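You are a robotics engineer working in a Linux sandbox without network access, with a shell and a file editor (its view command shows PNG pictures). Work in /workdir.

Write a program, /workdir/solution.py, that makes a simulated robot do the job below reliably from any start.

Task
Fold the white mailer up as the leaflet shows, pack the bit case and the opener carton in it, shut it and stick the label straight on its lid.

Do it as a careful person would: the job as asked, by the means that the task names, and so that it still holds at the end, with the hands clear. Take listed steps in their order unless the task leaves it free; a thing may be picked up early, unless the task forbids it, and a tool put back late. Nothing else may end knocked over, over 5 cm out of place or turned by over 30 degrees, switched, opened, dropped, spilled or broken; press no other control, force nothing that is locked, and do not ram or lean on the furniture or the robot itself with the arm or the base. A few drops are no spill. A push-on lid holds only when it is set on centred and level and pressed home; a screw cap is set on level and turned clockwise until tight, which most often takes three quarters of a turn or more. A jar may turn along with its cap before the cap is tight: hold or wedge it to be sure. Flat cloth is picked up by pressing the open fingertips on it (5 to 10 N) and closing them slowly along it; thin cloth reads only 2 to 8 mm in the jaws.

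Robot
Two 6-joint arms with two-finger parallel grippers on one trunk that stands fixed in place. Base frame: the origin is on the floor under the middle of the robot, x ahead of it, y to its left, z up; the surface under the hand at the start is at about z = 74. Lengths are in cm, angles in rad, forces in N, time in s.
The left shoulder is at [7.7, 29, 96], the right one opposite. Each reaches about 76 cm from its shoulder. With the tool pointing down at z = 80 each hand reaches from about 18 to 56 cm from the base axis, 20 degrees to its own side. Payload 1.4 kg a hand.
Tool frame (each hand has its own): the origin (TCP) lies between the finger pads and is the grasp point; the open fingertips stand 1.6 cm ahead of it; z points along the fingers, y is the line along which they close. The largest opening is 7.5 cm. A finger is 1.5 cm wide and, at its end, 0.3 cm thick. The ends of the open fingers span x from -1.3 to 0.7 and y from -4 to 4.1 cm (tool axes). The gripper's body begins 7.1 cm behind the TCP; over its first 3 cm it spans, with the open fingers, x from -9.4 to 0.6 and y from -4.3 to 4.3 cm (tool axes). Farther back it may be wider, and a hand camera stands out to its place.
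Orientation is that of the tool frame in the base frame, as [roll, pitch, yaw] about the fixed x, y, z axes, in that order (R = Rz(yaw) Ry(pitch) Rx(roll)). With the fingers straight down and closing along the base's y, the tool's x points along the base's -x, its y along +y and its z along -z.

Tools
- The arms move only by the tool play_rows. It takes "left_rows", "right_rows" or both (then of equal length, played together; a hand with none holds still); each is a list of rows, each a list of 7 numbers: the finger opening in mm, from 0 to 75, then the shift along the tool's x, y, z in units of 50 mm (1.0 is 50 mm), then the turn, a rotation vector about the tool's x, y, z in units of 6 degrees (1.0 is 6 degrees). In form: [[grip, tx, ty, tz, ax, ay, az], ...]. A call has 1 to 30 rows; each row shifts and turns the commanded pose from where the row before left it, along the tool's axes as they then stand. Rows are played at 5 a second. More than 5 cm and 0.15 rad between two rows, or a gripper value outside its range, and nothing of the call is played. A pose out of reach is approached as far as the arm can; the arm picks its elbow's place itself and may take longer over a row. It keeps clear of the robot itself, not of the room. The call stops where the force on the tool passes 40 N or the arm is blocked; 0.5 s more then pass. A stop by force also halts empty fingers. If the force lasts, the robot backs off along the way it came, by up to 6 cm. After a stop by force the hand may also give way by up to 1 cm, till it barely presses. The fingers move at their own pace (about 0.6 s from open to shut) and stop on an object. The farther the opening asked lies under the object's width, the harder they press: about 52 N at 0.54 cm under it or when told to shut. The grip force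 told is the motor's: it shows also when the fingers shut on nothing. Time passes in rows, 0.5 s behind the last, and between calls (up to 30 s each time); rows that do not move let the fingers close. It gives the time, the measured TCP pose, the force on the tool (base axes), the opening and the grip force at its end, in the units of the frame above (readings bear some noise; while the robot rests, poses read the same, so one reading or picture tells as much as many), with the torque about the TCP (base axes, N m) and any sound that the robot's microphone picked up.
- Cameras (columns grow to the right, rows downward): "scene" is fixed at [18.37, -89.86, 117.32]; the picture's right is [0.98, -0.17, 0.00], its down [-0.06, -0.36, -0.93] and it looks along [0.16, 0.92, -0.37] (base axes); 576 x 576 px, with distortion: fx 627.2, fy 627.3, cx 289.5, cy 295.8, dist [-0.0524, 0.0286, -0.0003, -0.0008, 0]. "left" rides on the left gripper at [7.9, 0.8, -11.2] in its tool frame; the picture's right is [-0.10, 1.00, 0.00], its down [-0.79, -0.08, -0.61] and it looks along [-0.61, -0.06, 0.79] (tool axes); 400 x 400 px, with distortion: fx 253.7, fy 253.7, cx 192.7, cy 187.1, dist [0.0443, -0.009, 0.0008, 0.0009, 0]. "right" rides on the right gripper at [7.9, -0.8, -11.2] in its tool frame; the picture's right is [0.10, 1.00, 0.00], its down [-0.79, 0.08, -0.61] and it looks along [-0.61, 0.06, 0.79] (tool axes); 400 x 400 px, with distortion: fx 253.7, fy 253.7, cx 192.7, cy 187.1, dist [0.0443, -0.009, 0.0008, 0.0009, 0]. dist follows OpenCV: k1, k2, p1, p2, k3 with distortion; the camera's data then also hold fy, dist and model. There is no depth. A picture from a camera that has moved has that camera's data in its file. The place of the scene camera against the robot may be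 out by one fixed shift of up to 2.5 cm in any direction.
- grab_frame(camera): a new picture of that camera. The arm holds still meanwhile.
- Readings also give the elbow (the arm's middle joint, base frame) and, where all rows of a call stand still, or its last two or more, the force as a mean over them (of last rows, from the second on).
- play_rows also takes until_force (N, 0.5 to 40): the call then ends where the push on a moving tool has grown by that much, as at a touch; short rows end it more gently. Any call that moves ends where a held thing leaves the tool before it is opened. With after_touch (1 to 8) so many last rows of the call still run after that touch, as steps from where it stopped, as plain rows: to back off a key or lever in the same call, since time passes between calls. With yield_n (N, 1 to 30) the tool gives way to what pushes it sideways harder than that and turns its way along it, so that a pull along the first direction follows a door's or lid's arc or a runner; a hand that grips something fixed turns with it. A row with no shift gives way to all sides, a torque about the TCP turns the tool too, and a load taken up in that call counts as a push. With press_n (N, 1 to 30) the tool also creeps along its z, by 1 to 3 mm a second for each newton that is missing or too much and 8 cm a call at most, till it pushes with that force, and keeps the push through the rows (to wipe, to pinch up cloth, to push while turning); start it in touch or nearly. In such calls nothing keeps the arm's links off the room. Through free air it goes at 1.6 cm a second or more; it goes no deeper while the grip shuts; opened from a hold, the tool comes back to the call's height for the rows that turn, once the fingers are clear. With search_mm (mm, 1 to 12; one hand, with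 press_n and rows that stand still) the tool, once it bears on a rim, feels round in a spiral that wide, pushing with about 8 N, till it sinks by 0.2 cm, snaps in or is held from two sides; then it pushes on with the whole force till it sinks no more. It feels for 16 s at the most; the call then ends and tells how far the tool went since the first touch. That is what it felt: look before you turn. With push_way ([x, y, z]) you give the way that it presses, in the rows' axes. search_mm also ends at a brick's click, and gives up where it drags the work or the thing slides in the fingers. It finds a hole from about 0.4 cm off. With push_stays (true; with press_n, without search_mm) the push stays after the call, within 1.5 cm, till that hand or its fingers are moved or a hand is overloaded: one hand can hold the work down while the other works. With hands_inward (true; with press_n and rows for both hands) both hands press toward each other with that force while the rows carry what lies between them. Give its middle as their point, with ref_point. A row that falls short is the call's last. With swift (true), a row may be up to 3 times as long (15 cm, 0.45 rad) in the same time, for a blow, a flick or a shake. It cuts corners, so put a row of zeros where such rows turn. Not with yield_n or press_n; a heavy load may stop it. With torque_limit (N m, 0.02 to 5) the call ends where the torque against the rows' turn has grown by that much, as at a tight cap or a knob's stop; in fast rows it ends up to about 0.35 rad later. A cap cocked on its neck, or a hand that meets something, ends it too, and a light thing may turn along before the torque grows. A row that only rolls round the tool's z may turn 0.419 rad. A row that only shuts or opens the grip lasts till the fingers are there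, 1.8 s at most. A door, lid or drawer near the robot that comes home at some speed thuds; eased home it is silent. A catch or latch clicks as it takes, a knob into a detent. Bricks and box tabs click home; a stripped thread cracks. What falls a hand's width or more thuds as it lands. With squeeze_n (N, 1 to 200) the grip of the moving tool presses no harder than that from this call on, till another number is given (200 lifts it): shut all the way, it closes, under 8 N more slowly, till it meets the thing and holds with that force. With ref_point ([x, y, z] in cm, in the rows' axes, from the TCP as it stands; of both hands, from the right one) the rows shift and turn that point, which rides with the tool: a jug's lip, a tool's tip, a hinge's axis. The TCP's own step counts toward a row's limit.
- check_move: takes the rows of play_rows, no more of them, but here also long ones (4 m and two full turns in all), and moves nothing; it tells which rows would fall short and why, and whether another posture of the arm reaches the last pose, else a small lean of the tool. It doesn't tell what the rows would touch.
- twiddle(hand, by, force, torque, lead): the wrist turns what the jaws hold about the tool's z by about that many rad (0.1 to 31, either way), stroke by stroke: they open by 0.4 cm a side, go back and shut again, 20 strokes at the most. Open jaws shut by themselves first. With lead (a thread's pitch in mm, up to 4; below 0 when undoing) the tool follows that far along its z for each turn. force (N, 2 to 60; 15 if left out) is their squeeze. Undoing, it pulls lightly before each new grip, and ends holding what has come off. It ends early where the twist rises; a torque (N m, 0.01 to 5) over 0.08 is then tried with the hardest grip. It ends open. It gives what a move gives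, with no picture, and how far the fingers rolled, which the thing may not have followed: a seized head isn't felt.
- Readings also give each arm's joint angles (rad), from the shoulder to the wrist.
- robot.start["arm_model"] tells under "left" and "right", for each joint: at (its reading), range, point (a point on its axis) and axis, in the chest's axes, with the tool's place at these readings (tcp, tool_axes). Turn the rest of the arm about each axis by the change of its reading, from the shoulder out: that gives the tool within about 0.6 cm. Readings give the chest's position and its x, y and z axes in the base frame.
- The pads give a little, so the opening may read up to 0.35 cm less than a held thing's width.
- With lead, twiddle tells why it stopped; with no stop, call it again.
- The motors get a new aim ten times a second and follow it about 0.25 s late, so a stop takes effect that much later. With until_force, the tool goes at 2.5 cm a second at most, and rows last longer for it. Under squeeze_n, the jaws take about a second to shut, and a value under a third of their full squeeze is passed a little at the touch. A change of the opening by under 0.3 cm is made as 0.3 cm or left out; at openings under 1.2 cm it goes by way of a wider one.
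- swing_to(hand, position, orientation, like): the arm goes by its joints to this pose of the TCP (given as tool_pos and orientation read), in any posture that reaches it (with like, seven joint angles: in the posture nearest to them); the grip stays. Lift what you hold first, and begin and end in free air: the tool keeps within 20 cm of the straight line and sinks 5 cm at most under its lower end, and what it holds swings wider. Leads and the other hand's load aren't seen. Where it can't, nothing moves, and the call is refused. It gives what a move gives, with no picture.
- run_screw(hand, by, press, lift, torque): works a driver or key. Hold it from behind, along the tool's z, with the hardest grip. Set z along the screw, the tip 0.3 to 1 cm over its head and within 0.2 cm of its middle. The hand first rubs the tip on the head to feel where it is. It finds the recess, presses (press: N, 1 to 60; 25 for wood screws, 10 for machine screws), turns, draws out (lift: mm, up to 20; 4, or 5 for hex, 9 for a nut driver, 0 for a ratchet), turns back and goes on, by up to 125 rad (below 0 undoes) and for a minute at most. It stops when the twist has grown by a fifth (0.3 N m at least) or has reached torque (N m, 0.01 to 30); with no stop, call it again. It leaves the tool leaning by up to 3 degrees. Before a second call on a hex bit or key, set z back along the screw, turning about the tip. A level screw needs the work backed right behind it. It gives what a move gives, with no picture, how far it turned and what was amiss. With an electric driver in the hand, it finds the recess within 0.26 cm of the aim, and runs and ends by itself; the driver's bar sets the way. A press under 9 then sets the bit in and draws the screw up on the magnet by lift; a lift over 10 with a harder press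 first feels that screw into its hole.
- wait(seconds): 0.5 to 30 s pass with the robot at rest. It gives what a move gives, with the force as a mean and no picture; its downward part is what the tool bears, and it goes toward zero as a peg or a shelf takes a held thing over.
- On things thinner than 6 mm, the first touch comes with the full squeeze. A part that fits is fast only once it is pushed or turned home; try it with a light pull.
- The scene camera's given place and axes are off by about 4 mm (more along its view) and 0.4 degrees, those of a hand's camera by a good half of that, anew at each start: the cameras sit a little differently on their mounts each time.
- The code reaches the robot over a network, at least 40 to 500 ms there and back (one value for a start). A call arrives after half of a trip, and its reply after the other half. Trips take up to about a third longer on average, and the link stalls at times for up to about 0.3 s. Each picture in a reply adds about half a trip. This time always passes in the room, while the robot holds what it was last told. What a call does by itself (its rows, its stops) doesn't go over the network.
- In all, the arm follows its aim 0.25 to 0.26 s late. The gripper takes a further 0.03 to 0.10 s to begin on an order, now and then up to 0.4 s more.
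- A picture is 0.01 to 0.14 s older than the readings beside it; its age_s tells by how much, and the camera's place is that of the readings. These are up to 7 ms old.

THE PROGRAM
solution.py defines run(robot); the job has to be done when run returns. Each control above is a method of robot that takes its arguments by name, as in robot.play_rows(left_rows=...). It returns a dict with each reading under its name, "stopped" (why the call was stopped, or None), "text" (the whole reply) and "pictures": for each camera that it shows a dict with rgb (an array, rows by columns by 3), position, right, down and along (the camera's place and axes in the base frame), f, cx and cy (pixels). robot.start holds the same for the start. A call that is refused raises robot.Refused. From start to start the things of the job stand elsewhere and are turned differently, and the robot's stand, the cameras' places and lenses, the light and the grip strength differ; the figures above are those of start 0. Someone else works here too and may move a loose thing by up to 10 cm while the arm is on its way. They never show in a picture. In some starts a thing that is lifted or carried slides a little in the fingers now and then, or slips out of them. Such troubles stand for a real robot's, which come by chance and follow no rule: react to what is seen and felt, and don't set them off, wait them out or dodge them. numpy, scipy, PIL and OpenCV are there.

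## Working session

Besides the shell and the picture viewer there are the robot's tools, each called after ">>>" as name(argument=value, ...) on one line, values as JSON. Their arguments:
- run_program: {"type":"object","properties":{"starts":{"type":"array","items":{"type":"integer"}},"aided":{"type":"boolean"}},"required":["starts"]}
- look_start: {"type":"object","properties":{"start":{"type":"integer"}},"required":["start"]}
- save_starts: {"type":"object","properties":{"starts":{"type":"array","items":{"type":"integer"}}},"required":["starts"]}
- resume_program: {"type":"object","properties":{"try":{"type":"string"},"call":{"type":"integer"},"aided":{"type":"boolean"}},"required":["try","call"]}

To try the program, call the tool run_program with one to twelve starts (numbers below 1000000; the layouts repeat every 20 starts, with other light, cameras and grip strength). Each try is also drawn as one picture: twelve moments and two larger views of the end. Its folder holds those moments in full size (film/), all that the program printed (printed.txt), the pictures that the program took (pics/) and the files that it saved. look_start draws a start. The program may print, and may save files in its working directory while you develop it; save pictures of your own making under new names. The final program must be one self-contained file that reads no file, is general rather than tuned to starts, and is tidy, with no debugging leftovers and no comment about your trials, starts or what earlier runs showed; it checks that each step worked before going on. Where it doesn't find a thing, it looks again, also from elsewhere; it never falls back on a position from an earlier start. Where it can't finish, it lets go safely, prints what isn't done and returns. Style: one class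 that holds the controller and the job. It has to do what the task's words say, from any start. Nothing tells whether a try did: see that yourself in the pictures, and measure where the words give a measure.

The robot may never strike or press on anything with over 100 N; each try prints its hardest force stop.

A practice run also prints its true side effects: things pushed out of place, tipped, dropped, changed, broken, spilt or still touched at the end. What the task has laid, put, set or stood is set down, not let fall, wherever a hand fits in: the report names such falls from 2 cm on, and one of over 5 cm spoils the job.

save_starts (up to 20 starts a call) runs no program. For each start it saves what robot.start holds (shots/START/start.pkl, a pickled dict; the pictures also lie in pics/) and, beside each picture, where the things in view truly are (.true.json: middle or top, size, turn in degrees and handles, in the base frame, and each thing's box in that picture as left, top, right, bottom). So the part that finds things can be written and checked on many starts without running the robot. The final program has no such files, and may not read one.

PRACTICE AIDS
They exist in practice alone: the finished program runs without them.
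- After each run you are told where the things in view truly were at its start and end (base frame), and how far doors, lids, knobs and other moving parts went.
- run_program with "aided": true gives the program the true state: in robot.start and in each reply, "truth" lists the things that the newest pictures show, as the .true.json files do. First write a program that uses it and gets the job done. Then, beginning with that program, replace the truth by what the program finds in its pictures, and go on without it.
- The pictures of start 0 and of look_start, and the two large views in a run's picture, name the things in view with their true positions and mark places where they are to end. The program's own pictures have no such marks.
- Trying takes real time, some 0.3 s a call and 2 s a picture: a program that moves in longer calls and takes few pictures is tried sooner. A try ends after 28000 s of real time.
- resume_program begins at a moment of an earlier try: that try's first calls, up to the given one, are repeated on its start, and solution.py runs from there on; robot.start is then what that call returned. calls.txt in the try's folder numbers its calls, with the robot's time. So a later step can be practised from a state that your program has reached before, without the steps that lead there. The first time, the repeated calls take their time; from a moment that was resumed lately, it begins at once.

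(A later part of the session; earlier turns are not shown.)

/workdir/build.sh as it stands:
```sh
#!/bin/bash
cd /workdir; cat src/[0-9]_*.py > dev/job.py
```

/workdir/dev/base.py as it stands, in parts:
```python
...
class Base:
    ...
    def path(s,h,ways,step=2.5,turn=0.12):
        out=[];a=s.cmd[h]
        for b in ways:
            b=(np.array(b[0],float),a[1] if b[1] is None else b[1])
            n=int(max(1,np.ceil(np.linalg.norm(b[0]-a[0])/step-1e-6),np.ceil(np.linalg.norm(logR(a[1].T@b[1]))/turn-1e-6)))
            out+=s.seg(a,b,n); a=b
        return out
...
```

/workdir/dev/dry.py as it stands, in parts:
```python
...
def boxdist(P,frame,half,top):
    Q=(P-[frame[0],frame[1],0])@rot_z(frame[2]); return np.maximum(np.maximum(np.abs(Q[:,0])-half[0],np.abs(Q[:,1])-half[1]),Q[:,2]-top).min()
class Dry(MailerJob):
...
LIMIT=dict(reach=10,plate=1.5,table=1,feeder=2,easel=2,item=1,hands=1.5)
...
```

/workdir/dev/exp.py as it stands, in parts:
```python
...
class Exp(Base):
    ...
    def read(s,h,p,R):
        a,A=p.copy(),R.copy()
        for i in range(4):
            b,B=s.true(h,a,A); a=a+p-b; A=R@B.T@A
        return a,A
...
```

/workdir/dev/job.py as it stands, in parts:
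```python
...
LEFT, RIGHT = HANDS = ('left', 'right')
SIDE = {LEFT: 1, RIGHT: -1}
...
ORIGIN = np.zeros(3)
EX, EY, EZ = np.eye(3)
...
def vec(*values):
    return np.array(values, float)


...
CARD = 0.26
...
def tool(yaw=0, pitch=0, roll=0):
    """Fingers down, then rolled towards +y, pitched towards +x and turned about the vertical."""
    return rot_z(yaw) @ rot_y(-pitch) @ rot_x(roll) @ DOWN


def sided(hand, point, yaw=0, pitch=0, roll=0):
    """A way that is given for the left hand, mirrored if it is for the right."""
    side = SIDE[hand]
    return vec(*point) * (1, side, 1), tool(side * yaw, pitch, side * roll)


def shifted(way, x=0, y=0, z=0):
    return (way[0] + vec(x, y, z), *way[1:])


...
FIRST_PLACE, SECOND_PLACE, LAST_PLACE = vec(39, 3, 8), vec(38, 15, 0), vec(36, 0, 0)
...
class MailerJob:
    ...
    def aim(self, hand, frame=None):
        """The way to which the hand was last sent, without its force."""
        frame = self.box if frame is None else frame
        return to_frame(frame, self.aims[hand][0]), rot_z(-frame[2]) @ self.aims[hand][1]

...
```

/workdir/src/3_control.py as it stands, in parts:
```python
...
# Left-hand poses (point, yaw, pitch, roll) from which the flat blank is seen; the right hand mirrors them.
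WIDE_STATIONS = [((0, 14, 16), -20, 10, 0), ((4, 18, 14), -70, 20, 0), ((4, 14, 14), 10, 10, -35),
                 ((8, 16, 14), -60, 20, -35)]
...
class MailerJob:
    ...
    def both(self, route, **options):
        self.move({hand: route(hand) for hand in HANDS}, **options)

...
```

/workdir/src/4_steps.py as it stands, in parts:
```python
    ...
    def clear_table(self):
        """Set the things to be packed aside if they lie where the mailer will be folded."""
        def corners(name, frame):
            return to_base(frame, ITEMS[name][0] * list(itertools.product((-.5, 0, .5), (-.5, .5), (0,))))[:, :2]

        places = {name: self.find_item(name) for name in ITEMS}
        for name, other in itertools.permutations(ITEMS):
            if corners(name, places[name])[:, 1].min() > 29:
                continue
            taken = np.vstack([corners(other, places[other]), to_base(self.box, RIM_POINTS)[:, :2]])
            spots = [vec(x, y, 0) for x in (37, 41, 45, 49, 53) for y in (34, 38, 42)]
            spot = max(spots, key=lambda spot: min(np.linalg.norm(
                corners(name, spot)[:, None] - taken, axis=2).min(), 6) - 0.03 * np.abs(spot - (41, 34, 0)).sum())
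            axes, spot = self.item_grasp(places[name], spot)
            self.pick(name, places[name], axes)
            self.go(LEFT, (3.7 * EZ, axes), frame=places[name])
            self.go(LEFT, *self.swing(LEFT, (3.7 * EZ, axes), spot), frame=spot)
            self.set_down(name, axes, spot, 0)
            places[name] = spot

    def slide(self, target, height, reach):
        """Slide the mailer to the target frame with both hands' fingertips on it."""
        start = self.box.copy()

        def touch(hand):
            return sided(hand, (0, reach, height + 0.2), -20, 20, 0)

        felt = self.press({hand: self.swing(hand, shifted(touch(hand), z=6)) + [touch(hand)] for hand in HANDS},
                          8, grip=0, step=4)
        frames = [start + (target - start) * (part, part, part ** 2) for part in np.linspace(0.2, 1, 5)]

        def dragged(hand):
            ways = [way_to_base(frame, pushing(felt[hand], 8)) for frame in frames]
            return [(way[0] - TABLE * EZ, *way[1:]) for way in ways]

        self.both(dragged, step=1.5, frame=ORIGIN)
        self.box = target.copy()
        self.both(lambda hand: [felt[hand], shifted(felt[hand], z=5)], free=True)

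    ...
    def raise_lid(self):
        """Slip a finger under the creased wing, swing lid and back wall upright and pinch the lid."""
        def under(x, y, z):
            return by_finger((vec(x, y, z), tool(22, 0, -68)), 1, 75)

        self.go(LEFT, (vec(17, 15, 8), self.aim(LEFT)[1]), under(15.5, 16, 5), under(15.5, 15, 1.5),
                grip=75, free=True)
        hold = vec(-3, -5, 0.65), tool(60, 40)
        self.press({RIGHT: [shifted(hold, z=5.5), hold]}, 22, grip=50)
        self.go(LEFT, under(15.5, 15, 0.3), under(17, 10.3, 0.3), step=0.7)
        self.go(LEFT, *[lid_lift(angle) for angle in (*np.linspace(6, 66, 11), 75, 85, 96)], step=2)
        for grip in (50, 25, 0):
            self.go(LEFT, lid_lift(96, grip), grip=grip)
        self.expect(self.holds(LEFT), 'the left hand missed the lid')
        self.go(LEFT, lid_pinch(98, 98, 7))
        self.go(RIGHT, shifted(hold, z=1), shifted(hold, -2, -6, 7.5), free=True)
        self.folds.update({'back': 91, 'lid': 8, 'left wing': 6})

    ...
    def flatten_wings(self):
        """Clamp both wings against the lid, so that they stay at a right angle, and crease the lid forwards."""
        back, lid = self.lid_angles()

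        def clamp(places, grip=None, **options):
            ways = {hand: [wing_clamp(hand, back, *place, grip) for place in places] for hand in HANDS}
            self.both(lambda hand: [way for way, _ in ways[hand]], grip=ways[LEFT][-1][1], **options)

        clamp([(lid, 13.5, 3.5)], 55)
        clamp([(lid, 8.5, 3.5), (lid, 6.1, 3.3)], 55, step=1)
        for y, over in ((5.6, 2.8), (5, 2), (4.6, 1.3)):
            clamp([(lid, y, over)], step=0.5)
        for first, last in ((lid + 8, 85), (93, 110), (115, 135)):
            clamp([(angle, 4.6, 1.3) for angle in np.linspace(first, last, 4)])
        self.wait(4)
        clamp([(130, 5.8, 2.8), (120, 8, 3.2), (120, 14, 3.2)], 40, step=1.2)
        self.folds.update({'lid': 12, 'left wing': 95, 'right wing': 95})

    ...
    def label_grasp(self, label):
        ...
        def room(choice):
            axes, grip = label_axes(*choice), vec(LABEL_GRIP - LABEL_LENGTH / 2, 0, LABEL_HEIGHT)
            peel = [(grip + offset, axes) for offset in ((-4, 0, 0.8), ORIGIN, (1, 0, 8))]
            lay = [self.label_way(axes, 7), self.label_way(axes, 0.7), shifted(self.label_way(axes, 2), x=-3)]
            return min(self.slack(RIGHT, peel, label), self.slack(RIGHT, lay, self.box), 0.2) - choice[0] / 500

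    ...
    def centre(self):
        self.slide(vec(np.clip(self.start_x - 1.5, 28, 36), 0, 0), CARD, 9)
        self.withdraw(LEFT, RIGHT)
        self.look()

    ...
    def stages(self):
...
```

```bash
cd /workdir && python3 - <<'E'
import re
p='src/3_control.py'; s=open(p).read()
a=s.index('WIDE_STATIONS ='); b=s.index('LOOKOUT')
s=s[:a]+'''WIDE_STATIONS = [((11, 12, 13), 10, 10, 0), ((-4, 20, 16), 5, 0, -55), ((-9, 14, 18), -40, 40, 5),
                 ((4, 24, 15), -50, 55, 0), ((12, 16, 13), -105, 0, 10)]
CLOSE_STATIONS = [((0, 12, 7), -100, 25, -20), ((14, 17, 10), -105, -10, 0), ((12, 9, 10), -110, 40, 5),
                  ((-8, 21, 20), -60, 40, 20), ((7, 10, 6), -30, 50, 15), ((6, 15, 9), 20, 65, -5),
                  ((7, 7, 10), 25, 45, -60), ((-10, 7, 11), 5, -10, -45)]
'''+s[b:]
open(p,'w').write(s)
p='src/4_steps.py'; s=open(p).read()
s=s.replace("def slide(self, target, height, reach):","def slide(self, target, spot):").replace("sided(hand, (0, reach, height + 0.2), -20, 20, 0)","sided(hand, spot + 0.2 * EZ, -35, 20, 0)")
s=s.replace("0, 0), CARD, 9)","0, 0), vec(4.5, 8, CARD))")
s=s.replace("hold = vec(-3, -5, 0.65), tool(60, 40)","hold = vec(-3, -5, 0.65), tool(75, 40)")
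s=s.replace(".min() > 29:",".min() > 30:")
open(p,'w').write(s)
E
./build.sh; cd tmp; time python3 ../dev/dry.py "range(20)"
```

```text
time 589 calls 246 {'prepare': 52, 'clear': 70, 'centre': 41, 'survey': 74, 'wing': 57, 'lid': 84, 'back': 90, 'front': 144, 'left': 211, 'swap': 41, 'right': 204, 'tuck': 84, 'case': 73, 'carton': 66, 'wings': 126, 'shut': 101, 'label': 210}
('prepare', 'reach') 6 7.6@5[l53:0/8j4] 7.7@8[r53:0/8j4] 7.8@15[l53:0/8j4] 8.2@4[l53:0/8j4] 8.9@14[r53:0/8j4]
('clear', 'plate') 2 0.2@17[l931:0/2] 0.8@13[l907:0/1]
('centre', 'plate') 2 -2.0@1[r943:0/2] -1.2@14[r943:1/2]
('back', 'reach') 20 6.1@0[l1007:2/5j3] 6.1@1[l1007:2/5j3] 6.1@2[l1007:2/5j3] 6.1@3[l1007:2/5j3] 6.1@4[l1007:2/5j3]
('front', 'plate') 20 1.4@0[r1043:0/1] 1.4@1[r1043:0/1] 1.4@2[r1043:0/1] 1.4@3[r1043:0/1] 1.4@4[r1043:0/1]
('left', 'reach') 20 5.6@0[l1092:16/20j3] 5.6@1[l1092:16/20j3] 5.6@2[l1092:16/20j3] 5.6@3[l1092:16/20j3] 5.6@4[l1092:16/20j3]
('left', 'item') 5 0.7@11[l1108:15/16] 0.9@7[l1108:15/16] 0.9@8[l1108:15/16] 0.9@13[l1108:15/16] 0.9@19[l1108:15/16]
('right', 'feeder') 3 0.5@14[r1108:15/16] 1.3@5[r1108:15/16] 1.9@12[r1108:14/16]
('case', 'item') 3 -1.4@15[l906:3/4] 0.6@2[l906:3/4] 0.6@17[l906:3/4]
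('wings', 'feeder') 3 -2.5@5[r1233:8/9] -1.8@14[r1233:8/9] 0.2@4[r1233:6/9]
('shut', 'feeder') 4 -1.8@5[r1336:0/12] -1.1@14[r1336:0/12] 1.0@4[r1336:0/12] 1.5@1[r1336:2/12]
('shut', 'hands') 20 0.6@0[1255:7/8] 0.6@1[1255:7/8] 0.6@2[1255:7/8] 0.6@3[1255:7/8] 0.6@4[1255:7/8]
('label', 'reach') 20 -7.2@9[r1288:19/22j4] -1.2@2[r1306:2/3j3] -1.2@13[r1306:2/3j3] -1.2@15[r1306:2/3j3] -1.2@19[r1306:2/3j3]
('label', 'plate') 11 -0.1@9[r1300:17/18] 0.1@2[r1300:17/18] 0.1@13[r1300:17/18] 0.1@15[r1300:17/18] 0.1@19[r1300:17/18]
real	1m6.140s
user	1m6.173s
sys	0m0.144s
```

```bash
cd /workdir && for l in 906 907 931 943 1007 1092 1108 1233 1255 1288 1300 1306 1336; do echo -n "$l: "; sed -n ${l}p dev/job.py | cut -c1-170; done; grep -n "^def \|^class " dev/pipe.py | tail -5; grep -n "def label\|def Label\|def lab\|def peel\|def stick" dev/pipe.py
```

```text
906:         self.go(LEFT, (0.7 * EZ, axes), step=1, frame=item)
907:         self.pinch(LEFT, f'the {name}', size[1] - 0.5, size[1] + 0.3, squeeze_n=squeeze)
931:             self.go(LEFT, (3.7 * EZ, axes), frame=places[name])
943:         felt = self.press({hand: self.swing(hand, shifted(touch(hand), z=6)) + [touch(hand)] for hand in HANDS},
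1007:         self.move({LEFT: [lid_pinch(149, 137), lid_pinch(157, 135)], RIGHT: [back_push(149, 20), back_push(157, 28)]},
1092:         self.go(hand, sided(hand, (-3, 20, 11), -30, 30, -25), shifted(front(-58), -2, 4 * side, 3),
1108:         self.fly(hand, flap_push(hand, 24, 9, 0, -30), flap_push(hand, 25, 3, 0, -50), flap_push(hand, 24.5, 1, 0, -50),
1233:             self.both(lambda hand: [way for way, _ in ways[hand]], grip=ways[LEFT][-1][1], **options)
1255:         self.go(LEFT, lid_push(back, 122, off=2), lid_push(back, 122), lid_push(back, 128), step=0.8)
1288:         self.fly(RIGHT, shifted(grip, x=-4, z=8), shifted(grip, x=-4, z=0.8), grip=30, frame=label)
1300:         self.go(RIGHT, *[self.label_way(axes, height) for height in (4.2, 3.4, 2.4, 1.4, 0.7)], step=0.5)
1306:         self.go(RIGHT, shifted(release, x=-3, y=-5, z=5), free=True)
1336:         self.withdraw(LEFT, RIGHT)
502:def stepShut(b):
519:def labo(beta,gam,side):
521:def lab(b,tag):
523:def stepPeel(b,beta=30,gam=25,side=1,grip=1.5):
531:def stepStick(b,beta=33,gam=25,side=1,grip=1.5):
519:def labo(beta,gam,side):
521:def lab(b,tag):
```

```bash
cd /workdir && python3 - <<'E'
p='src/4_steps.py'; s=open(p).read()
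s=s.replace("""            spots = [vec(x, y, 0) for x in (37, 41, 45, 49, 53) for y in (34, 38, 42)]
""","""            spots = [vec(x, *spot) for x in range(35, 56, 2) for spot in ((35, 0), (39, 0), (43, 0), (38, 90))]
""")
open(p,'w').write(s)
E
./build.sh; cd tmp; cat > scan.py <<'E'
import sys; sys.path.insert(0,'/workdir/dev')
from dry import *
import copy
D=[]
for n in (5,14,9,2,12,13):
    d=Dry(n,3)
    for name,f in d.stages():
        d.stage=name; f()
        if name=='right': break
    D.append(d)
for lp in eval(sys.argv[1]):
    job.LAST_PLACE[:]=lp; W={}
    for d0 in D:
        d=copy.deepcopy(d0); d.worst={}
        for name,f in d.stages()[11:]: d.stage=name; f()
        for k,v in d.worst.items():
            if v[0]<LIMIT[k[1]] and v<W.get(k,(99,)): W[k]=v
    print(lp,*[f'{k[0]}/{k[1]} {v[0]}@{v[1]}[{v[2]}];' for k,v in W.items()])
E
time python3 scan.py "[(36,5,0),(38,5,0),(40,5,0),(38,5,8),(38,8,0),(40,5,8),(40,8,5)]"
```

```text
(36, 5, 0) wings/reach -11.9@2[l1233:8/9j6]; wings/feeder -1.7@5[r1233:8/9]; shut/reach -5.7@2[l1336:0/12j6]; shut/feeder -1.1@5[r1336:0/12]; shut/hands 0.5@2[1255:3/8]; label/reach -12.8@9[r1288:18/21j4]; label/plate -0.2@2[r1305:6/7];
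(38, 5, 0) wings/reach -9.0@2[l1233:8/9j6]; wings/feeder -1.8@14[r1233:8/9]; shut/reach -3.2@2[l1336:0/12j6]; shut/feeder -1.3@14[r1336:0/12]; shut/hands 0.5@2[1255:3/8]; label/reach -7.2@9[r1288:18/21j4]; label/plate 0.4@2[r1305:6/7];
(40, 5, 0) wings/reach -6.5@2[l1233:8/9j6]; wings/feeder -1.8@14[r1233:8/9]; shut/reach -0.9@2[l1336:0/12j6]; shut/feeder -1.2@14[r1336:0/12]; shut/hands 0.5@2[1255:3/8]; label/reach -7.2@9[r1288:18/21j4]; label/plate 0.7@5[r1288:24/25];
(38, 5, 8) wings/reach 6.9@2[l1224:4/6j3]; wings/feeder -1.3@14[r1233:9/10]; shut/feeder -1.0@14[r1336:0/12]; shut/hands 0.5@2[1255:3/8]; label/reach 1.8@13[r1288:20/23j4]; label/plate 1.1@9[r1305:3/7];
(38, 8, 0) wings/reach -29.6@2[l1233:8/9j6]; wings/feeder -0.1@14[r1233:5/6]; shut/reach -22.1@2[l1336:0/12j6]; shut/feeder -0.3@14[r1336:0/12]; shut/hands 0.5@2[1255:3/8]; label/reach -9.9@13[r1288:19/22j4]; label/plate 0.4@13[r1305:6/7];
(40, 5, 8) wings/feeder -1.7@12[r1233:9/10]; shut/feeder -1.2@12[r1336:0/12]; shut/hands 0.5@2[1255:3/8]; label/reach 1.8@13[r1288:20/23j4];
(40, 8, 5) wings/reach -10.0@2[l1233:9/10j6]; wings/feeder -0.7@12[r1233:9/10]; shut/reach -4.0@2[l1336:0/12j6]; shut/feeder -0.1@12[r1336:0/12]; shut/hands 0.5@2[1255:3/8]; label/reach -7.2@9[r1288:19/22j4]; label/plate 1.3@5[r1288:24/25];
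real	1m12.838s
user	1m12.883s
sys	0m0.128s
```

```bash
cd /workdir && python3 - <<'E'
p='src/4_steps.py'; s=open(p).read()
s=s.replace("""        clamp([(130, 5.8, 2.8), (120, 8, 3.2), (120, 14, 3.2)], 40, step=1.2)
""","""        clamp([(130, 5.8, 2.8), (120, 8, 3.2), (115, 10, 3.2)], 40, step=1.2)
        self.both(lambda hand: [shifted(self.aim(hand), y=SIDE[hand], z=5)], free=True)
""")
s=s.replace("((-4, 0, 0.8), ORIGIN, (1, 0, 8))]","((-4, 0, 4), (-4, 0, 0.8), ORIGIN, (1, 0, 8))]")
s=s.replace("shifted(grip, x=-4, z=8), shifted","shifted(grip, x=-4, z=4), shifted")
open(p,'w').write(s)
E
./build.sh; cd tmp; time python3 scan.py "[(37,2,0),(37,3,4),(38,4,4),(38,5,8),(39,4,6),(40,5,8)]"; sed -n 440,560p ../dev/pipe.py
```

```text
(37, 2, 0) wings/feeder -1.2@14[r1233:5/6]; shut/hands 0.5@2[1256:3/8]; label/reach -2.5@9[r1306:6/7j6]; label/plate 0.3@13[r1306:3/7];
(37, 3, 4) wings/reach 8.4@2[l1224:4/6j3]; wings/feeder -1.0@14[r1233:5/6]; shut/hands 0.5@2[1256:3/8]; label/reach -1.3@9[r1289:19/21j4]; label/plate 0.5@13[r1306:6/7];
(38, 4, 4) wings/feeder -1.0@14[r1233:5/6]; shut/hands 0.5@2[1256:3/8]; label/reach -1.3@9[r1289:19/21j4]; label/plate 0.7@13[r1306:6/7];
(38, 5, 8) wings/reach 6.9@2[l1224:4/6j3]; wings/feeder -0.3@14[r1211:11/12]; shut/hands 0.5@2[1256:3/8]; label/reach 2.6@9[r1306:6/7j6]; label/plate 1.1@9[r1306:3/7];
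(39, 4, 6) wings/feeder -1.0@5[r1211:11/12]; shut/hands 0.5@2[1256:3/8]; label/reach 2.2@9[r1306:6/7j6]; label/plate 1.3@13[r1306:6/7];
(40, 5, 8) wings/feeder -1.0@14[r1211:11/12]; shut/hands 0.5@2[1256:3/8]; label/reach 4.9@9[r1306:6/7j6];
    b.go(L,*jw(b,L,([8,16,14],pushp(0)[1])),pushp(e-25)[:2],g=0)
    b.go(R,*jw(b,R,([-8,-16,12],o)),G(t,-2.5),g=0)
    b.mv(L,*[pushp(x) for x in np.linspace(e-10,e1,6)],step=1); b.snap('pushed')
    b.mv(R,G(t,-0.3),*[G(x) for x in np.linspace(t,85,4)],step=0.8); b.snap('85')
    b.mv(R,*[G(x) for x in np.linspace(90,106,3)],step=0.8); b.snap('106'); b.pic('scene')
    b.mv(L,*[pushp(x) for x in np.linspace(e1+5,152,3)],step=0.5); b.snap('152')
    b.mv(L,*[pushp(x) for x in np.linspace(157,165,2)],step=0.5); b.snap('165')
    b.mv(R,(b.tip[R][0]+[-3,0,1],o),([-8,-14,12],o),free=True); b.snap('off')
    b.mv(L,pushp(172),pushp(180),pushp(180,F=12),step=0.5); b.snap('down')
    b.mv(L,pushp(170,9),pushp(180,9),pushp(180,9,15),step=1); b.snap('down'); b.upd(b.robot.wait(seconds=6))
    b.mv(L,pushp(180,9),pushp(160,9),pushp(130,9),step=0.7); b.snap('rel'); b.upd(b.robot.wait(seconds=3)); b.snap('later'); b.pic('scene')
def jw(b,h,w,n=6):
    """way points from the present command to w, straight in joint space"""
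    Q=Rz(b.a); f=lambda w:aik(h,b.c+Q@np.array(w[0],float)-Q@w[1]@[0,0,1.6],Q@w[1])[0]
    q0,q1=f(b.tip[h]),f(w); out=[]
    for k in np.arange(1,n+1)/n:
        p,R_=afk(h,q0+(q1-q0)*k); out.append((Q.T@(p+R_@[0,0,1.6]-b.c),Q.T@R_))
    return out
def guidep(e,t,r=3.6,bw=85,Y=0):
    H0,S,N=lidf(e,bw); a=rad(e+t); u=np.array([np.cos(a),0,np.sin(a)]); m=np.array([np.sin(a),0,-np.cos(a)])
    return H0+10.43*S+r*u+m*np.interp(e+t,[180,250],[0.6,0.45])+[0,Y,0],Ry(-np.interp(e+t,[190,240],[0,15]))@ori(90,45,0)
def stepShut(b):
    recentre(b); A=b.ang(); e=A['back']+A['lid']; t=A['tuck']; o=ori(-90,45,0)
    b.go(L,*jw(b,L,([11,16,11],o)),g=0)
    p,q=guidep(e,t); b.go(R,*jw(b,R,(p+[0,-14,1],q)),(p+[0,-4,2],q),g=0)
    b.mv(R,(p+[0,0,0.7],q),*[guidep(x,t+(x-e)*0.25) for x in np.linspace(e,135,6)],step=1); b.snap('135'); t=t+(135-e)*0.25
    b.go(L,([9,2,5],o),([7.5,-1,2.5],o)); b.mv(L,([6.8,-1,2.5],o),step=0.5); b.snap('backed')
    b.mv(R,*[guidep(135+(x-t)*0.15,x) for x in np.linspace(t,106,6)],step=0.7); b.snap('106'); b.pic('scene')
    b.mv(R,guidep(146,106),guidep(151,105),step=0.5); b.snap('151')
    b.mv(R,guidep(156,103),guidep(159,101),step=0.5); b.snap('159'); b.pic('scene')
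    b.mv(R,(b.tip[R][0]+[-1.5,0,0.3],None),step=0.5); b.snap('off')
    q=ori(90,35,0); b.mv(R,([-6.5,0,13],q),([-3,0,12.5],q),free=True); b.snap('over')
    b.mv(L,([9,6,5],o),([9,18,12],o),free=True)
    b.mv(R,([-3,0,10],q),([-3.5,0,7],q),step=0.7); b.snap('down'); b.mv(R,([-3.5,0,6.9],q,[0,0,-15])); b.snap('pressed'); b.upd(b.robot.wait(seconds=6))
    b.mv(R,([-3.5,0,7],q),([-3.5,0,12],q),step=0.7); b.snap('rel'); b.upd(b.robot.wait(seconds=3)); b.snap('later'); b.pic('scene')
def stepShut(b):
    b.pic('scene'); recentre(b); A=b.ang(); e=A['back']+A['lid']; t=A['tuck']; o=Ry(28)@ori(-90,45,0); b.snap('start')
    p,q=guidep(e,t)
    b.go(L,*jw(b,L,([12,14,9],ori(-90,45,0))),([12,6,6],Ry(10)@ori(-90,45,0)),([10,1,4],o),g=0)
    b.go(R,*jw(b,R,(p+[0,-14,1],q)),(p+[0,-4,2],q),g=0)
    b.mv(R,(p+[0,0,0.7],q),*[guidep(x,t+(x-e)*0.25) for x in np.linspace(e,135,6)],step=1); b.pic('scene'); b.snap('135'); t=t+(135-e)*0.25
    b.mv(L,([7.5,0,2.5],o),([6.3,0,2.5],o),step=0.7); b.snap('backed')
    b.mv(R,*[guidep(135+(x-t)*0.15,x) for x in np.linspace(t,106,6)],step=0.7); b.pic('scene'); b.snap('106')
    b.mv(R,guidep(146,106),guidep(151,105),step=0.5); b.snap('151')
    b.mv(R,guidep(156,103),guidep(159,101),step=0.5); b.pic('scene'); b.snap('159')
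    b.todo('in5')
    b.mv(R,(b.tip[R][0]+[-1.5,0,0.3],None),step=0.5); b.snap('off')
    q=ori(90,35,0); b.mv(R,([-6.5,0,13],q),([-3,0,12.5],q),free=True); b.snap('over')
    b.mv(R,([-3,0,10],q),([-3.5,0,7],q),step=0.7); b.snap('down'); b.mv(R,([-3.5,0,6.9],q,[0,0,-15])); b.snap('pressed'); b.upd(b.robot.wait(seconds=6))
    b.mv(R,([-3.5,0,7],q),([-3.5,0,12],q),step=0.7); b.snap('rel'); b.upd(b.robot.wait(seconds=3)); b.pic('scene'); b.snap('later')
def stepShut(b):
    b.pic('scene'); recentre(b); A=b.ang(); e=A['back']+A['lid']; t=A['tuck']; o=Ry(28)@ori(-90,45,0); b.snap('start')
    p,q=guidep(e,t,r=2)
    b.go(L,*jw(b,L,([12,14,9],ori(-90,45,0))),([12,6,6],Ry(10)@ori(-90,45,0)),([10,1,4],o),g=0)
    b.go(R,*jw(b,R,(p+[0,-14,1],q)),(p+[0,-4,2],q),g=0)
    b.mv(L,([7.5,0,2.5],o),([6.3,0,2.5],o),step=0.7); b.snap('backed')
    b.mv(R,(p+[0,0,0.7],q))
    for x in np.linspace(e,145,9):
        b.mv(R,guidep(x,t+(x-e)*0.25,r=2),step=1); b.snap('%d'%x)
    b.pic('right'); b.pic('left')
def pushp(e,s=8,F=0,Y=1.2,bw=87,off=0.6):
    H0,S,N=lidf(e,bw); return H0+s*S-N*off+[0,Y,0],ori(-90,45,0),[0,0,-F]
def stepShut(b):
    b.pic('scene'); recentre(b); A=b.ang(); e=A['back']+A['lid']; t=A['tuck']; b.snap('start')
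    G=lambda e,t,r=3.8:guidep(e,t,r,bw=87,Y=-1.2)
    p,q=G(e,t,1.2)
    b.go(L,*jw(b,L,([10,12,14],ori(-90,45,0))),pushp(e,off=2.5)[:2],g=0)
    b.go(R,*jw(b,R,(p+[0,-14,1],q)),(p+[0,-4,2],q),g=0)
    b.mv(R,(p+[0,0,0.7],q),*[G(x,t+(x-e)*0.35,1.2) for x in np.linspace(e,126,5)],step=1); b.snap('126')
    b.mv(L,pushp(122,off=2),pushp(122),pushp(128),step=0.8); b.snap('L128')
    b.two({L:[pushp(x) for x in (132,136,140)],R:[G(x,t+8,1.2) for x in (130,132,134)]},step=0.8); b.snap('140')
    b.mv(R,G(136,t-12,2.5),G(140,t-10),G(140,t),step=1); b.snap('moved')
    b.mv(R,*[G(140,x) for x in np.linspace(t,106,6)],step=0.7); b.pic('scene'); b.snap('106')
    for x,y in ((146,106),(151,106),(156,104),(160,102)):
        b.two({L:[pushp(x)],R:[G(x,y)]},step=0.5); b.snap('%d'%x)
    b.todo('in5')
    b.mv(R,(b.tip[R][0]+[-1.5,0,0.3],None),([-8,-8,12],None),step=1); b.snap('off')
    b.mv(L,pushp(167),pushp(174),step=0.5); b.snap('174'); b.mv(L,pushp(180),pushp(180,F=15),step=0.5); b.snap('pressed'); log(said(b)); b.upd(b.robot.wait(seconds=6))
    b.mv(L,pushp(180),pushp(170),step=0.5); b.snap('rel'); b.mv(L,pushp(160),pushp(130),step=0.7); b.snap('rel'); b.upd(b.robot.wait(seconds=3)); b.pic('scene'); b.snap('later')
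def labo(beta,gam,side):
    z=np.array([1,0,0.]); x=np.array([0,side,0.]); return Ry(beta)@Rz(gam)@np.c_[x,np.cross(z,x),z]
def lab(b,tag):
    t=b.truth['label']; log('    label',tag,Rz(-b.a)@(np.array(t['centre'])-b.c),t['yaw']+90-b.a,t['tilt'],t['foot_top_z'],t['size'],'' if 'label' in b.fresh else '?',said(b))
def stepPeel(b,beta=30,gam=25,side=1,grip=1.5):
    t=b.truth['label']; setframe(b,t['centre'],t['yaw']+90); o=labo(beta,gam,side); p=np.array([-4+grip,0,7.5])
    b.mv(R,*jw(b,R,(p+[-4,0,8],o)),(p+[-4,0,0.8],o),g=30,free=True); b.pic('right')
    b.mv(R,(p+[-2,0,0.3],o),(p,o),step=0.8); b.pic('right'); lab(b,'around')
    b.mv(R,(p,o),g=0); b.pic('right'); lab(b,'pinched')
    for d in ([0,0,1],[0.3,0,2.5],[0.8,0,4.5],[1,0,7],[0,0,10]):
        b.mv(R,(p+d,o),step=0.6); b.pic('right'); lab(b,str(d))
    b.pic('scene')
def stepStick(b,beta=33,gam=25,side=1,grip=1.5):
    m=b.truth['white mailer']; setframe(b,m['centre'],m['yaw']+90); o=labo(beta,gam,side); Lf=8-grip; z0=6.45; Y=-1.75
    P=lambda h:(np.array([4-np.sqrt(Lf**2-min(h,4.0)**2),Y,z0+h]),o)
    b.mv(R,*jw(b,R,P(8)),free=True); lab(b,'over'); b.pic('left')
    for h in (4.2,3.4,2.4,1.4,0.7):
        b.mv(R,P(h),step=0.5); lab(b,str(h))
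    b.pic('left'); b.pic('right')
    q=ori(-90,40,0); Q=lambda x,y=Y,z=0,F=0:([x,y,z0+0.4+z],q,[0,0,-F])
    b.go(L,Q(3,8,5),Q(2.8,z=2),g=0); b.mv(L,Q(2.8),Q(2.8,F=6),step=0.6); lab(b,'held'); b.snap('held'); b.pic('left')
    b.todo('held')
    b.mv(R,P(1.2),g=12); lab(b,'open'); b.pic('left')
    for d in (1,2,4):
        b.mv(R,(P(1.2)[0]+[-d,0,0.2*d],o),step=0.5); lab(b,'out')
    b.pic('left'); b.mv(R,*jw(b,R,([-3,-25,16],ori(30,30,0))),free=True)
    b.mv(L,Q(2.8,F=4),Q(-3.3,F=4),step=0.8); lab(b,'wiped'); b.mv(L,Q(-3.3),Q(-3,z=3),Q(0,10,8),free=True); b.pic('left'); lab(b,'end'); b.snap('end')
real	1m7.625s
user	1m7.592s
sys	0m0.157s
```

```bash
cd /workdir/tmp && sed -i 's/for n in (5,14,9,2,12,13):/for n in (5,14,9,4,12):/' scan.py && (python3 scan.py "[(36,8,16),(38,8,16),(38,9,20),(37,10,22),(38,7,12)]" > s1.txt & python3 scan.py "[(39,10,20),(40,10,22),(39,12,26),(40,12,24),(35,7,14)]" > s2.txt; wait; cat s1.txt s2.txt)
```

```text
(36, 8, 16) tuck/plate 0.5@4[l1157:8/9]; wings/reach -10.3@4[l1233:3/4j4]; wings/plate 0.5@4[l1224:5/6]; wings/feeder 0.5@5[r1211:9/12]; shut/hands 0.5@4[1256:3/8]; label/reach 7.1@9[r1306:6/7j6]; label/plate 1.0@9[r1306:3/7];
(38, 8, 16) wings/reach -3.7@4[l1233:3/4j4]; wings/feeder -0.2@12[r1233:5/6]; shut/hands 0.5@4[1256:3/8]; label/reach 9.1@9[r1306:6/7j6];
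(38, 9, 20) tuck/reach -17.7@4[r1177:7/11j4]; wings/reach -9.8@4[l1233:3/4j4]; wings/plate 1.3@4[l1224:5/6]; shut/hands 0.5@4[1256:3/8]; label/reach 9.7@9[r1289:20/22j4]; wings/feeder 0.2@12[r1233:5/6];
(37, 10, 22) tuck/reach -23.6@4[r1177:7/11j4]; tuck/plate 1.0@4[l1157:7/8]; wings/reach -16.3@4[l1233:3/4j4]; wings/plate -0.2@4[l1224:5/6]; shut/hands 0.5@4[1256:3/8]; label/plate 1.1@5[r1289:24/25]; wings/feeder 0.8@12[r1233:5/6];
(38, 7, 12) wings/reach 2.4@4[l1233:3/4j4]; wings/feeder -0.0@14[r1211:9/12]; shut/hands 0.5@4[1256:3/8]; label/reach 5.7@9[r1306:6/7j6]; label/plate 1.3@9[r1306:6/7];
(39, 10, 20) tuck/reach -38.1@4[r1177:7/11j4]; wings/reach -5.5@4[l1233:3/4j4]; shut/hands 0.5@4[1256:3/8]; label/plate 1.1@5[r1289:24/25]; wings/easel 1.1@14[r1233:5/6]; wings/feeder 0.8@12[r1233:5/6];
(40, 10, 22) tuck/reach -79.2@4[r1177:7/11j4]; wings/reach -43.2@4[r1233:5/6j4]; shut/reach 1.2@4[r1251:7/13j4]; shut/hands 0.5@4[1256:3/8]; label/plate 1.1@5[r1289:24/25]; tuck/easel -0.0@14[r1177:9/11]; wings/easel 0.3@14[r1233:5/6]; wings/feeder 0.8@12[r1211:12/13];
(39, 12, 26) tuck/reach -117.1@4[r1177:8/12j4]; tuck/easel -4.3@14[r1177:9/12]; wings/reach -84.9@4[r1233:5/6j4]; wings/plate 0.5@4[l1224:5/6]; wings/easel -5.4@14[r1233:5/6]; shut/reach -19.6@4[r1251:7/13j4]; shut/hands 0.5@4[1256:3/8]; label/plate 1.1@5[r1289:26/27]; wings/feeder 1.9@12[r1211:9/13];
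(40, 12, 24) tuck/reach -113.5@4[r1177:8/12j4]; tuck/easel -4.4@14[r1177:9/12]; wings/reach -74.0@4[r1233:5/6j4]; wings/easel -4.2@14[r1233:5/6]; shut/reach -17.2@4[r1251:7/13j4]; shut/hands 0.5@4[1256:3/8]; label/plate 1.1@5[r1289:25/26]; wings/feeder 1.7@12[r1211:9/13];
(35, 7, 14) tuck/plate -0.2@4[l1157:8/9]; wings/reach -11.1@4[l1233:3/4j4]; wings/plate 0.2@4[l1224:5/6]; wings/feeder -0.2@14[r1211:9/12]; shut/hands 0.5@4[1256:3/8]; label/reach 4.3@9[r1306:6/7j6]; label/plate 0.6@9[r1306:6/7];
```

```bash
cd /workdir/tmp && cat > scan2.py <<'E'
import sys; sys.path.insert(0,'/workdir/dev')
from dry import *
import copy
ALL=[Dry(n) for n in range(20)]
class D2(Dry):
    def note(s,kind,v,info):
        if kind in('reach','plate'): super().note(kind,v,info)
        if kind=='table': s.pts+=[P[P[:,2]<12] for P in [np.vstack(s.hulls[RIGHT].P)]]
d0=D2(11,3); d0.pts=[]
for name,f in d0.stages():
    d0.stage=name; f()
    if name=='right': break
d0.pts=[]; d0.items={}
out={}
for lp in itertools.product(eval(sys.argv[1]),(-3,0,3,6,9),(-10,-5,0,5,10,15)):
    job.LAST_PLACE[:]=lp; d=copy.deepcopy(d0); d.worst={}
    for name,f in d.stages()[11:]:
        if name in('tuck','wings','shut'): d.stage=name; f()
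    P=np.vstack(d.pts)
    out[lp]=(min((v[0],k[0],v[2]) for k,v in d.worst.items() if k[1]=='reach'),min(v[0] for k,v in d.worst.items() if k[1]=='plate'),[boxdist(P,a.feeder,(6.7,6),7.5) for a in ALL])
    if out[lp][0][0]>3: print(lp,out[lp][:2],{n:round(float(x),1) for n,x in enumerate(out[lp][2]) if x<1.5})
E
(python3 scan2.py "(31,33,35)" > s1.txt & python3 scan2.py "(37,39,41)" > s2.txt; wait; cat s1.txt s2.txt)
```

```text
(33, 0, 0) ((3.2, 'wings', 'r1233:3/4j4'), -0.1) {5: -0.8, 14: 1.0}
(35, -3, 0) ((7.4, 'wings', 'l1233:3/4j4'), 1.9) {1: 0.4, 4: 0.7, 5: -1.9, 10: 0.7, 14: -1.3}
(35, 0, 0) ((8.5, 'wings', 'l1233:3/4j4'), 1.9) {4: 0.8, 5: -1.6, 14: -0.8}
(35, 3, 0) ((7.4, 'wings', 'r1233:3/4j4'), 1.8) {5: -0.2, 14: -0.4}
(35, 6, 0) ((4.4, 'wings', 'l1243:2/3j6'), 1.8) {5: 0.1, 14: 1.4}
(35, 6, 5) ((3.7, 'wings', 'l1224:4/6j3'), 1.0) {5: -0.1, 14: -0.1}
(37, -3, -5) ((7.6, 'wings', 'r1233:3/4j4'), 4.7) {1: 0.4, 4: 0.9, 5: -1.9, 10: 1.2, 14: -1.3}
(37, -3, 0) ((11.5, 'wings', 'r1224:3/6j3'), 3.9) {1: -0.1, 4: -1.0, 5: -2.4, 10: 0.5, 14: -1.9, 18: 1.3}
(37, -3, 5) ((5.8, 'wings', 'l1233:3/4j4'), 3.0) {1: -0.1, 3: 0.9, 4: -1.6, 5: -2.0, 10: 0.6, 11: 1.2, 12: 0.1, 14: -2.4, 17: 0.1}
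(37, 0, -5) ((5.7, 'wings', 'r1233:3/4j4'), 4.5) {4: 0.9, 5: -1.5, 14: -0.7}
(37, 0, 0) ((12.6, 'wings', 'l1224:4/6j3'), 3.8) {4: -0.7, 5: -1.7, 14: -1.6}
(37, 0, 5) ((5.7, 'wings', 'l1233:3/4j4'), 3.0) {1: 1.1, 4: -1.0, 5: -1.6, 11: 1.4, 12: 0.9, 14: -1.7, 17: 1.4}
(37, 3, -5) ((5.8, 'wings', 'r1233:3/4j4'), 4.4) {5: -0.2, 14: -0.1}
(37, 3, 0) ((11.5, 'wings', 'l1224:3/6j3'), 3.8) {4: 0.8, 5: -1.0, 14: -0.9}
(37, 3, 5) ((7.6, 'wings', 'l1233:3/4j4'), 3.0) {4: -0.1, 5: -0.5, 14: -1.0}
(37, 6, 0) ((6.2, 'wings', 'l1243:2/3j6'), 3.8) {5: -0.1, 14: 0.2}
(37, 6, 5) ((7.2, 'wings', 'l1224:3/6j3'), 2.9) {4: 1.4, 5: 0.1, 14: -0.1}
(37, 9, 10) ((3.7, 'wings', 'l1224:3/6j3'), 2.2) {14: 1.3}
(39, -3, -10) ((4.6, 'wings', 'r1233:3/4j4'), 4.7) {1: 0.7, 4: 0.7, 5: -1.9, 14: -1.2}
(39, -3, -5) ((11.6, 'wings', 'r1224:4/6j3'), 4.9) {1: -0.1, 4: -0.7, 5: -2.4, 10: 0.7, 14: -1.9}
(39, -3, 0) ((14.9, 'wings', 'r1243:2/3j5'), 4.9) {0: 0.9, 1: -0.1, 3: 0.6, 4: -1.8, 5: -2.4, 10: 0.4, 11: 1.3, 12: 0.2, 14: -2.4, 17: 0.3, 18: 0.7}
(39, -3, 5) ((9.3, 'wings', 'r1243:2/3j6'), 4.9) {1: -0.1, 3: -0.8, 4: -1.9, 5: -2.2, 10: 0.0, 11: -0.3, 12: -1.1, 14: -2.4, 17: -0.3, 18: 1.0}
(39, 0, -10) ((4.1, 'wings', 'r1233:3/4j4'), 4.6) {4: 1.3, 5: -1.6, 14: -0.6}
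(39, 0, -5) ((10.3, 'wings', 'r1233:3/4j4'), 4.9) {4: -0.5, 5: -1.7, 14: -1.6}
(39, 0, 0) ((16.7, 'wings', 'r1224:4/6j3'), 4.9) {1: 1.5, 3: 1.2, 4: -1.1, 5: -1.7, 11: 1.2, 12: 1.1, 14: -1.8}
(39, 0, 5) ((10.3, 'wings', 'l1233:3/4j4'), 4.9) {1: 0.6, 3: 0.6, 4: -1.5, 5: -2.2, 11: -0.3, 12: -0.8, 14: -1.7, 17: 0.0}
(39, 0, 10) ((4.1, 'wings', 'l1233:3/4j4'), 4.3) {3: -0.4, 4: -1.7, 5: -1.8, 6: 1.2, 11: -0.8, 12: -1.5, 14: -2.2, 17: -0.1}
(39, 3, -5) ((9.3, 'wings', 'l1243:2/3j6'), 4.9) {4: 1.1, 5: -1.0, 14: -1.1}
(39, 3, 0) ((14.9, 'wings', 'l1243:2/3j5'), 4.9) {4: -0.1, 5: -0.9, 14: -1.0}
(39, 3, 5) ((11.6, 'wings', 'l1224:4/6j3'), 4.9) {3: 0.9, 4: -0.4, 5: -1.5, 11: 1.0, 12: 0.2, 14: -1.0, 17: 1.4}
(39, 3, 10) ((4.6, 'wings', 'l1233:3/4j4'), 4.2) {3: 0.5, 4: -0.8, 5: -1.4, 6: 1.0, 11: -0.1, 12: -1.1, 14: -1.5, 17: 1.5}
(39, 6, 0) ((7.7, 'wings', 'l1243:2/3j6'), 4.9) {4: 1.4, 5: -0.1, 14: -0.2}
(39, 6, 5) ((11.0, 'wings', 'l1224:3/6j3'), 4.9) {4: 0.4, 5: -0.2, 12: 1.0, 14: -0.2}
(39, 6, 10) ((7.2, 'wings', 'l1224:4/6j3'), 4.2) {4: -0.1, 5: 0.3, 11: 1.2, 12: -0.7, 14: -0.2}
(39, 9, 5) ((4.7, 'wings', 'l1243:2/3j6'), 4.9) {14: 1.1}
(39, 9, 10) ((7.3, 'wings', 'l1224:3/6j3'), 4.1) {12: 0.7}
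(41, -3, -10) ((9.2, 'wings', 'r1233:3/4j4'), 4.9) {1: 0.2, 4: -0.4, 5: -2.4, 10: 1.3, 14: -1.8}
(41, -3, -5) ((15.6, 'wings', 'r1224:4/6j3'), 4.9) {0: 1.2, 1: -0.1, 3: 0.7, 4: -1.8, 5: -2.4, 10: 0.5, 11: 0.9, 12: 0.5, 14: -2.4, 17: 0.4, 18: 1.3}
(41, -3, 0) ((14.9, 'wings', 'r1243:2/3j5'), 4.9) {1: -0.1, 3: -0.4, 4: -2.3, 5: -2.2, 10: -0.1, 11: -0.1, 12: -1.2, 14: -2.4, 17: -0.6, 18: 0.5}
(41, -3, 5) ((9.4, 'wings', 'r1243:2/3j6'), 4.9) {1: -0.1, 3: -1.4, 4: -2.4, 5: -2.2, 6: 1.0, 10: 0.2, 11: -1.6, 12: -1.9, 14: -2.4, 15: 0.6, 17: -1.0, 18: 0.5}
(41, 0, -10) ((8.4, 'wings', 'r1233:3/4j4'), 4.9) {4: -0.1, 5: -1.7, 14: -1.8}
(41, 0, -5) ((14.6, 'wings', 'r1233:3/4j4'), 4.9) {3: 1.1, 4: -1.1, 5: -1.7, 11: 1.3, 12: 1.3, 14: -1.9}
(41, 0, 0) ((17.6, 'wings', 'l1243:2/3j5'), 4.9) {1: 0.9, 3: 0.7, 4: -1.7, 5: -2.2, 11: 0.1, 12: -0.7, 14: -1.7, 17: 0.4}
(41, 0, 5) ((14.6, 'wings', 'l1233:3/4j4'), 4.9) {1: 0.5, 3: -0.4, 4: -1.7, 5: -2.0, 6: 1.3, 10: 1.2, 11: -1.1, 12: -1.6, 14: -2.2, 17: -0.1}
(41, 0, 10) ((8.4, 'wings', 'l1233:3/4j4'), 4.9) {1: 1.2, 3: -0.7, 4: -1.7, 5: -1.7, 6: -0.8, 11: -1.2, 12: -1.9, 14: -2.2, 17: 0.5}
(41, 3, -5) ((9.4, 'wings', 'l1243:2/3j6'), 4.9) {4: 0.3, 5: -1.0, 14: -1.0}
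(41, 3, 0) ((14.9, 'wings', 'l1243:2/3j5'), 4.9) {3: 1.0, 4: -0.4, 5: -1.2, 11: 1.2, 12: 0.3, 14: -1.0}
(41, 3, 5) ((15.6, 'wings', 'l1224:4/6j3'), 4.9) {3: 0.1, 4: -1.0, 5: -1.5, 6: 1.3, 11: -0.1, 12: -1.1, 14: -1.5, 17: 1.2}
(41, 3, 10) ((9.2, 'wings', 'l1233:3/4j4'), 4.9) {3: -0.1, 4: -1.0, 5: -0.9, 6: -0.3, 11: -0.4, 12: -1.8, 14: -1.5, 17: 1.2}
(41, 6, 0) ((9.0, 'wings', 'l1243:2/3j6'), 4.9) {4: 0.4, 5: 0.1, 12: 1.1, 14: -0.1}
(41, 6, 5) ((14.8, 'wings', 'l1243:2/3j5'), 4.9) {4: -0.1, 5: 0.0, 11: 0.8, 12: -0.8, 14: -0.2}
(41, 6, 10) ((11.1, 'wings', 'l1224:4/6j3'), 4.9) {3: 1.4, 4: -0.1, 5: 0.3, 6: 0.8, 11: 0.7, 12: -1.0, 14: -0.2}
(41, 9, 5) ((7.5, 'wings', 'l1243:2/3j6'), 4.9) {12: 0.7, 14: 1.3}
(41, 9, 10) ((11.1, 'wings', 'l1224:3/6j3'), 4.9) {4: 0.9, 5: 1.2, 6: 1.3, 12: -0.2, 14: 0.5}
```

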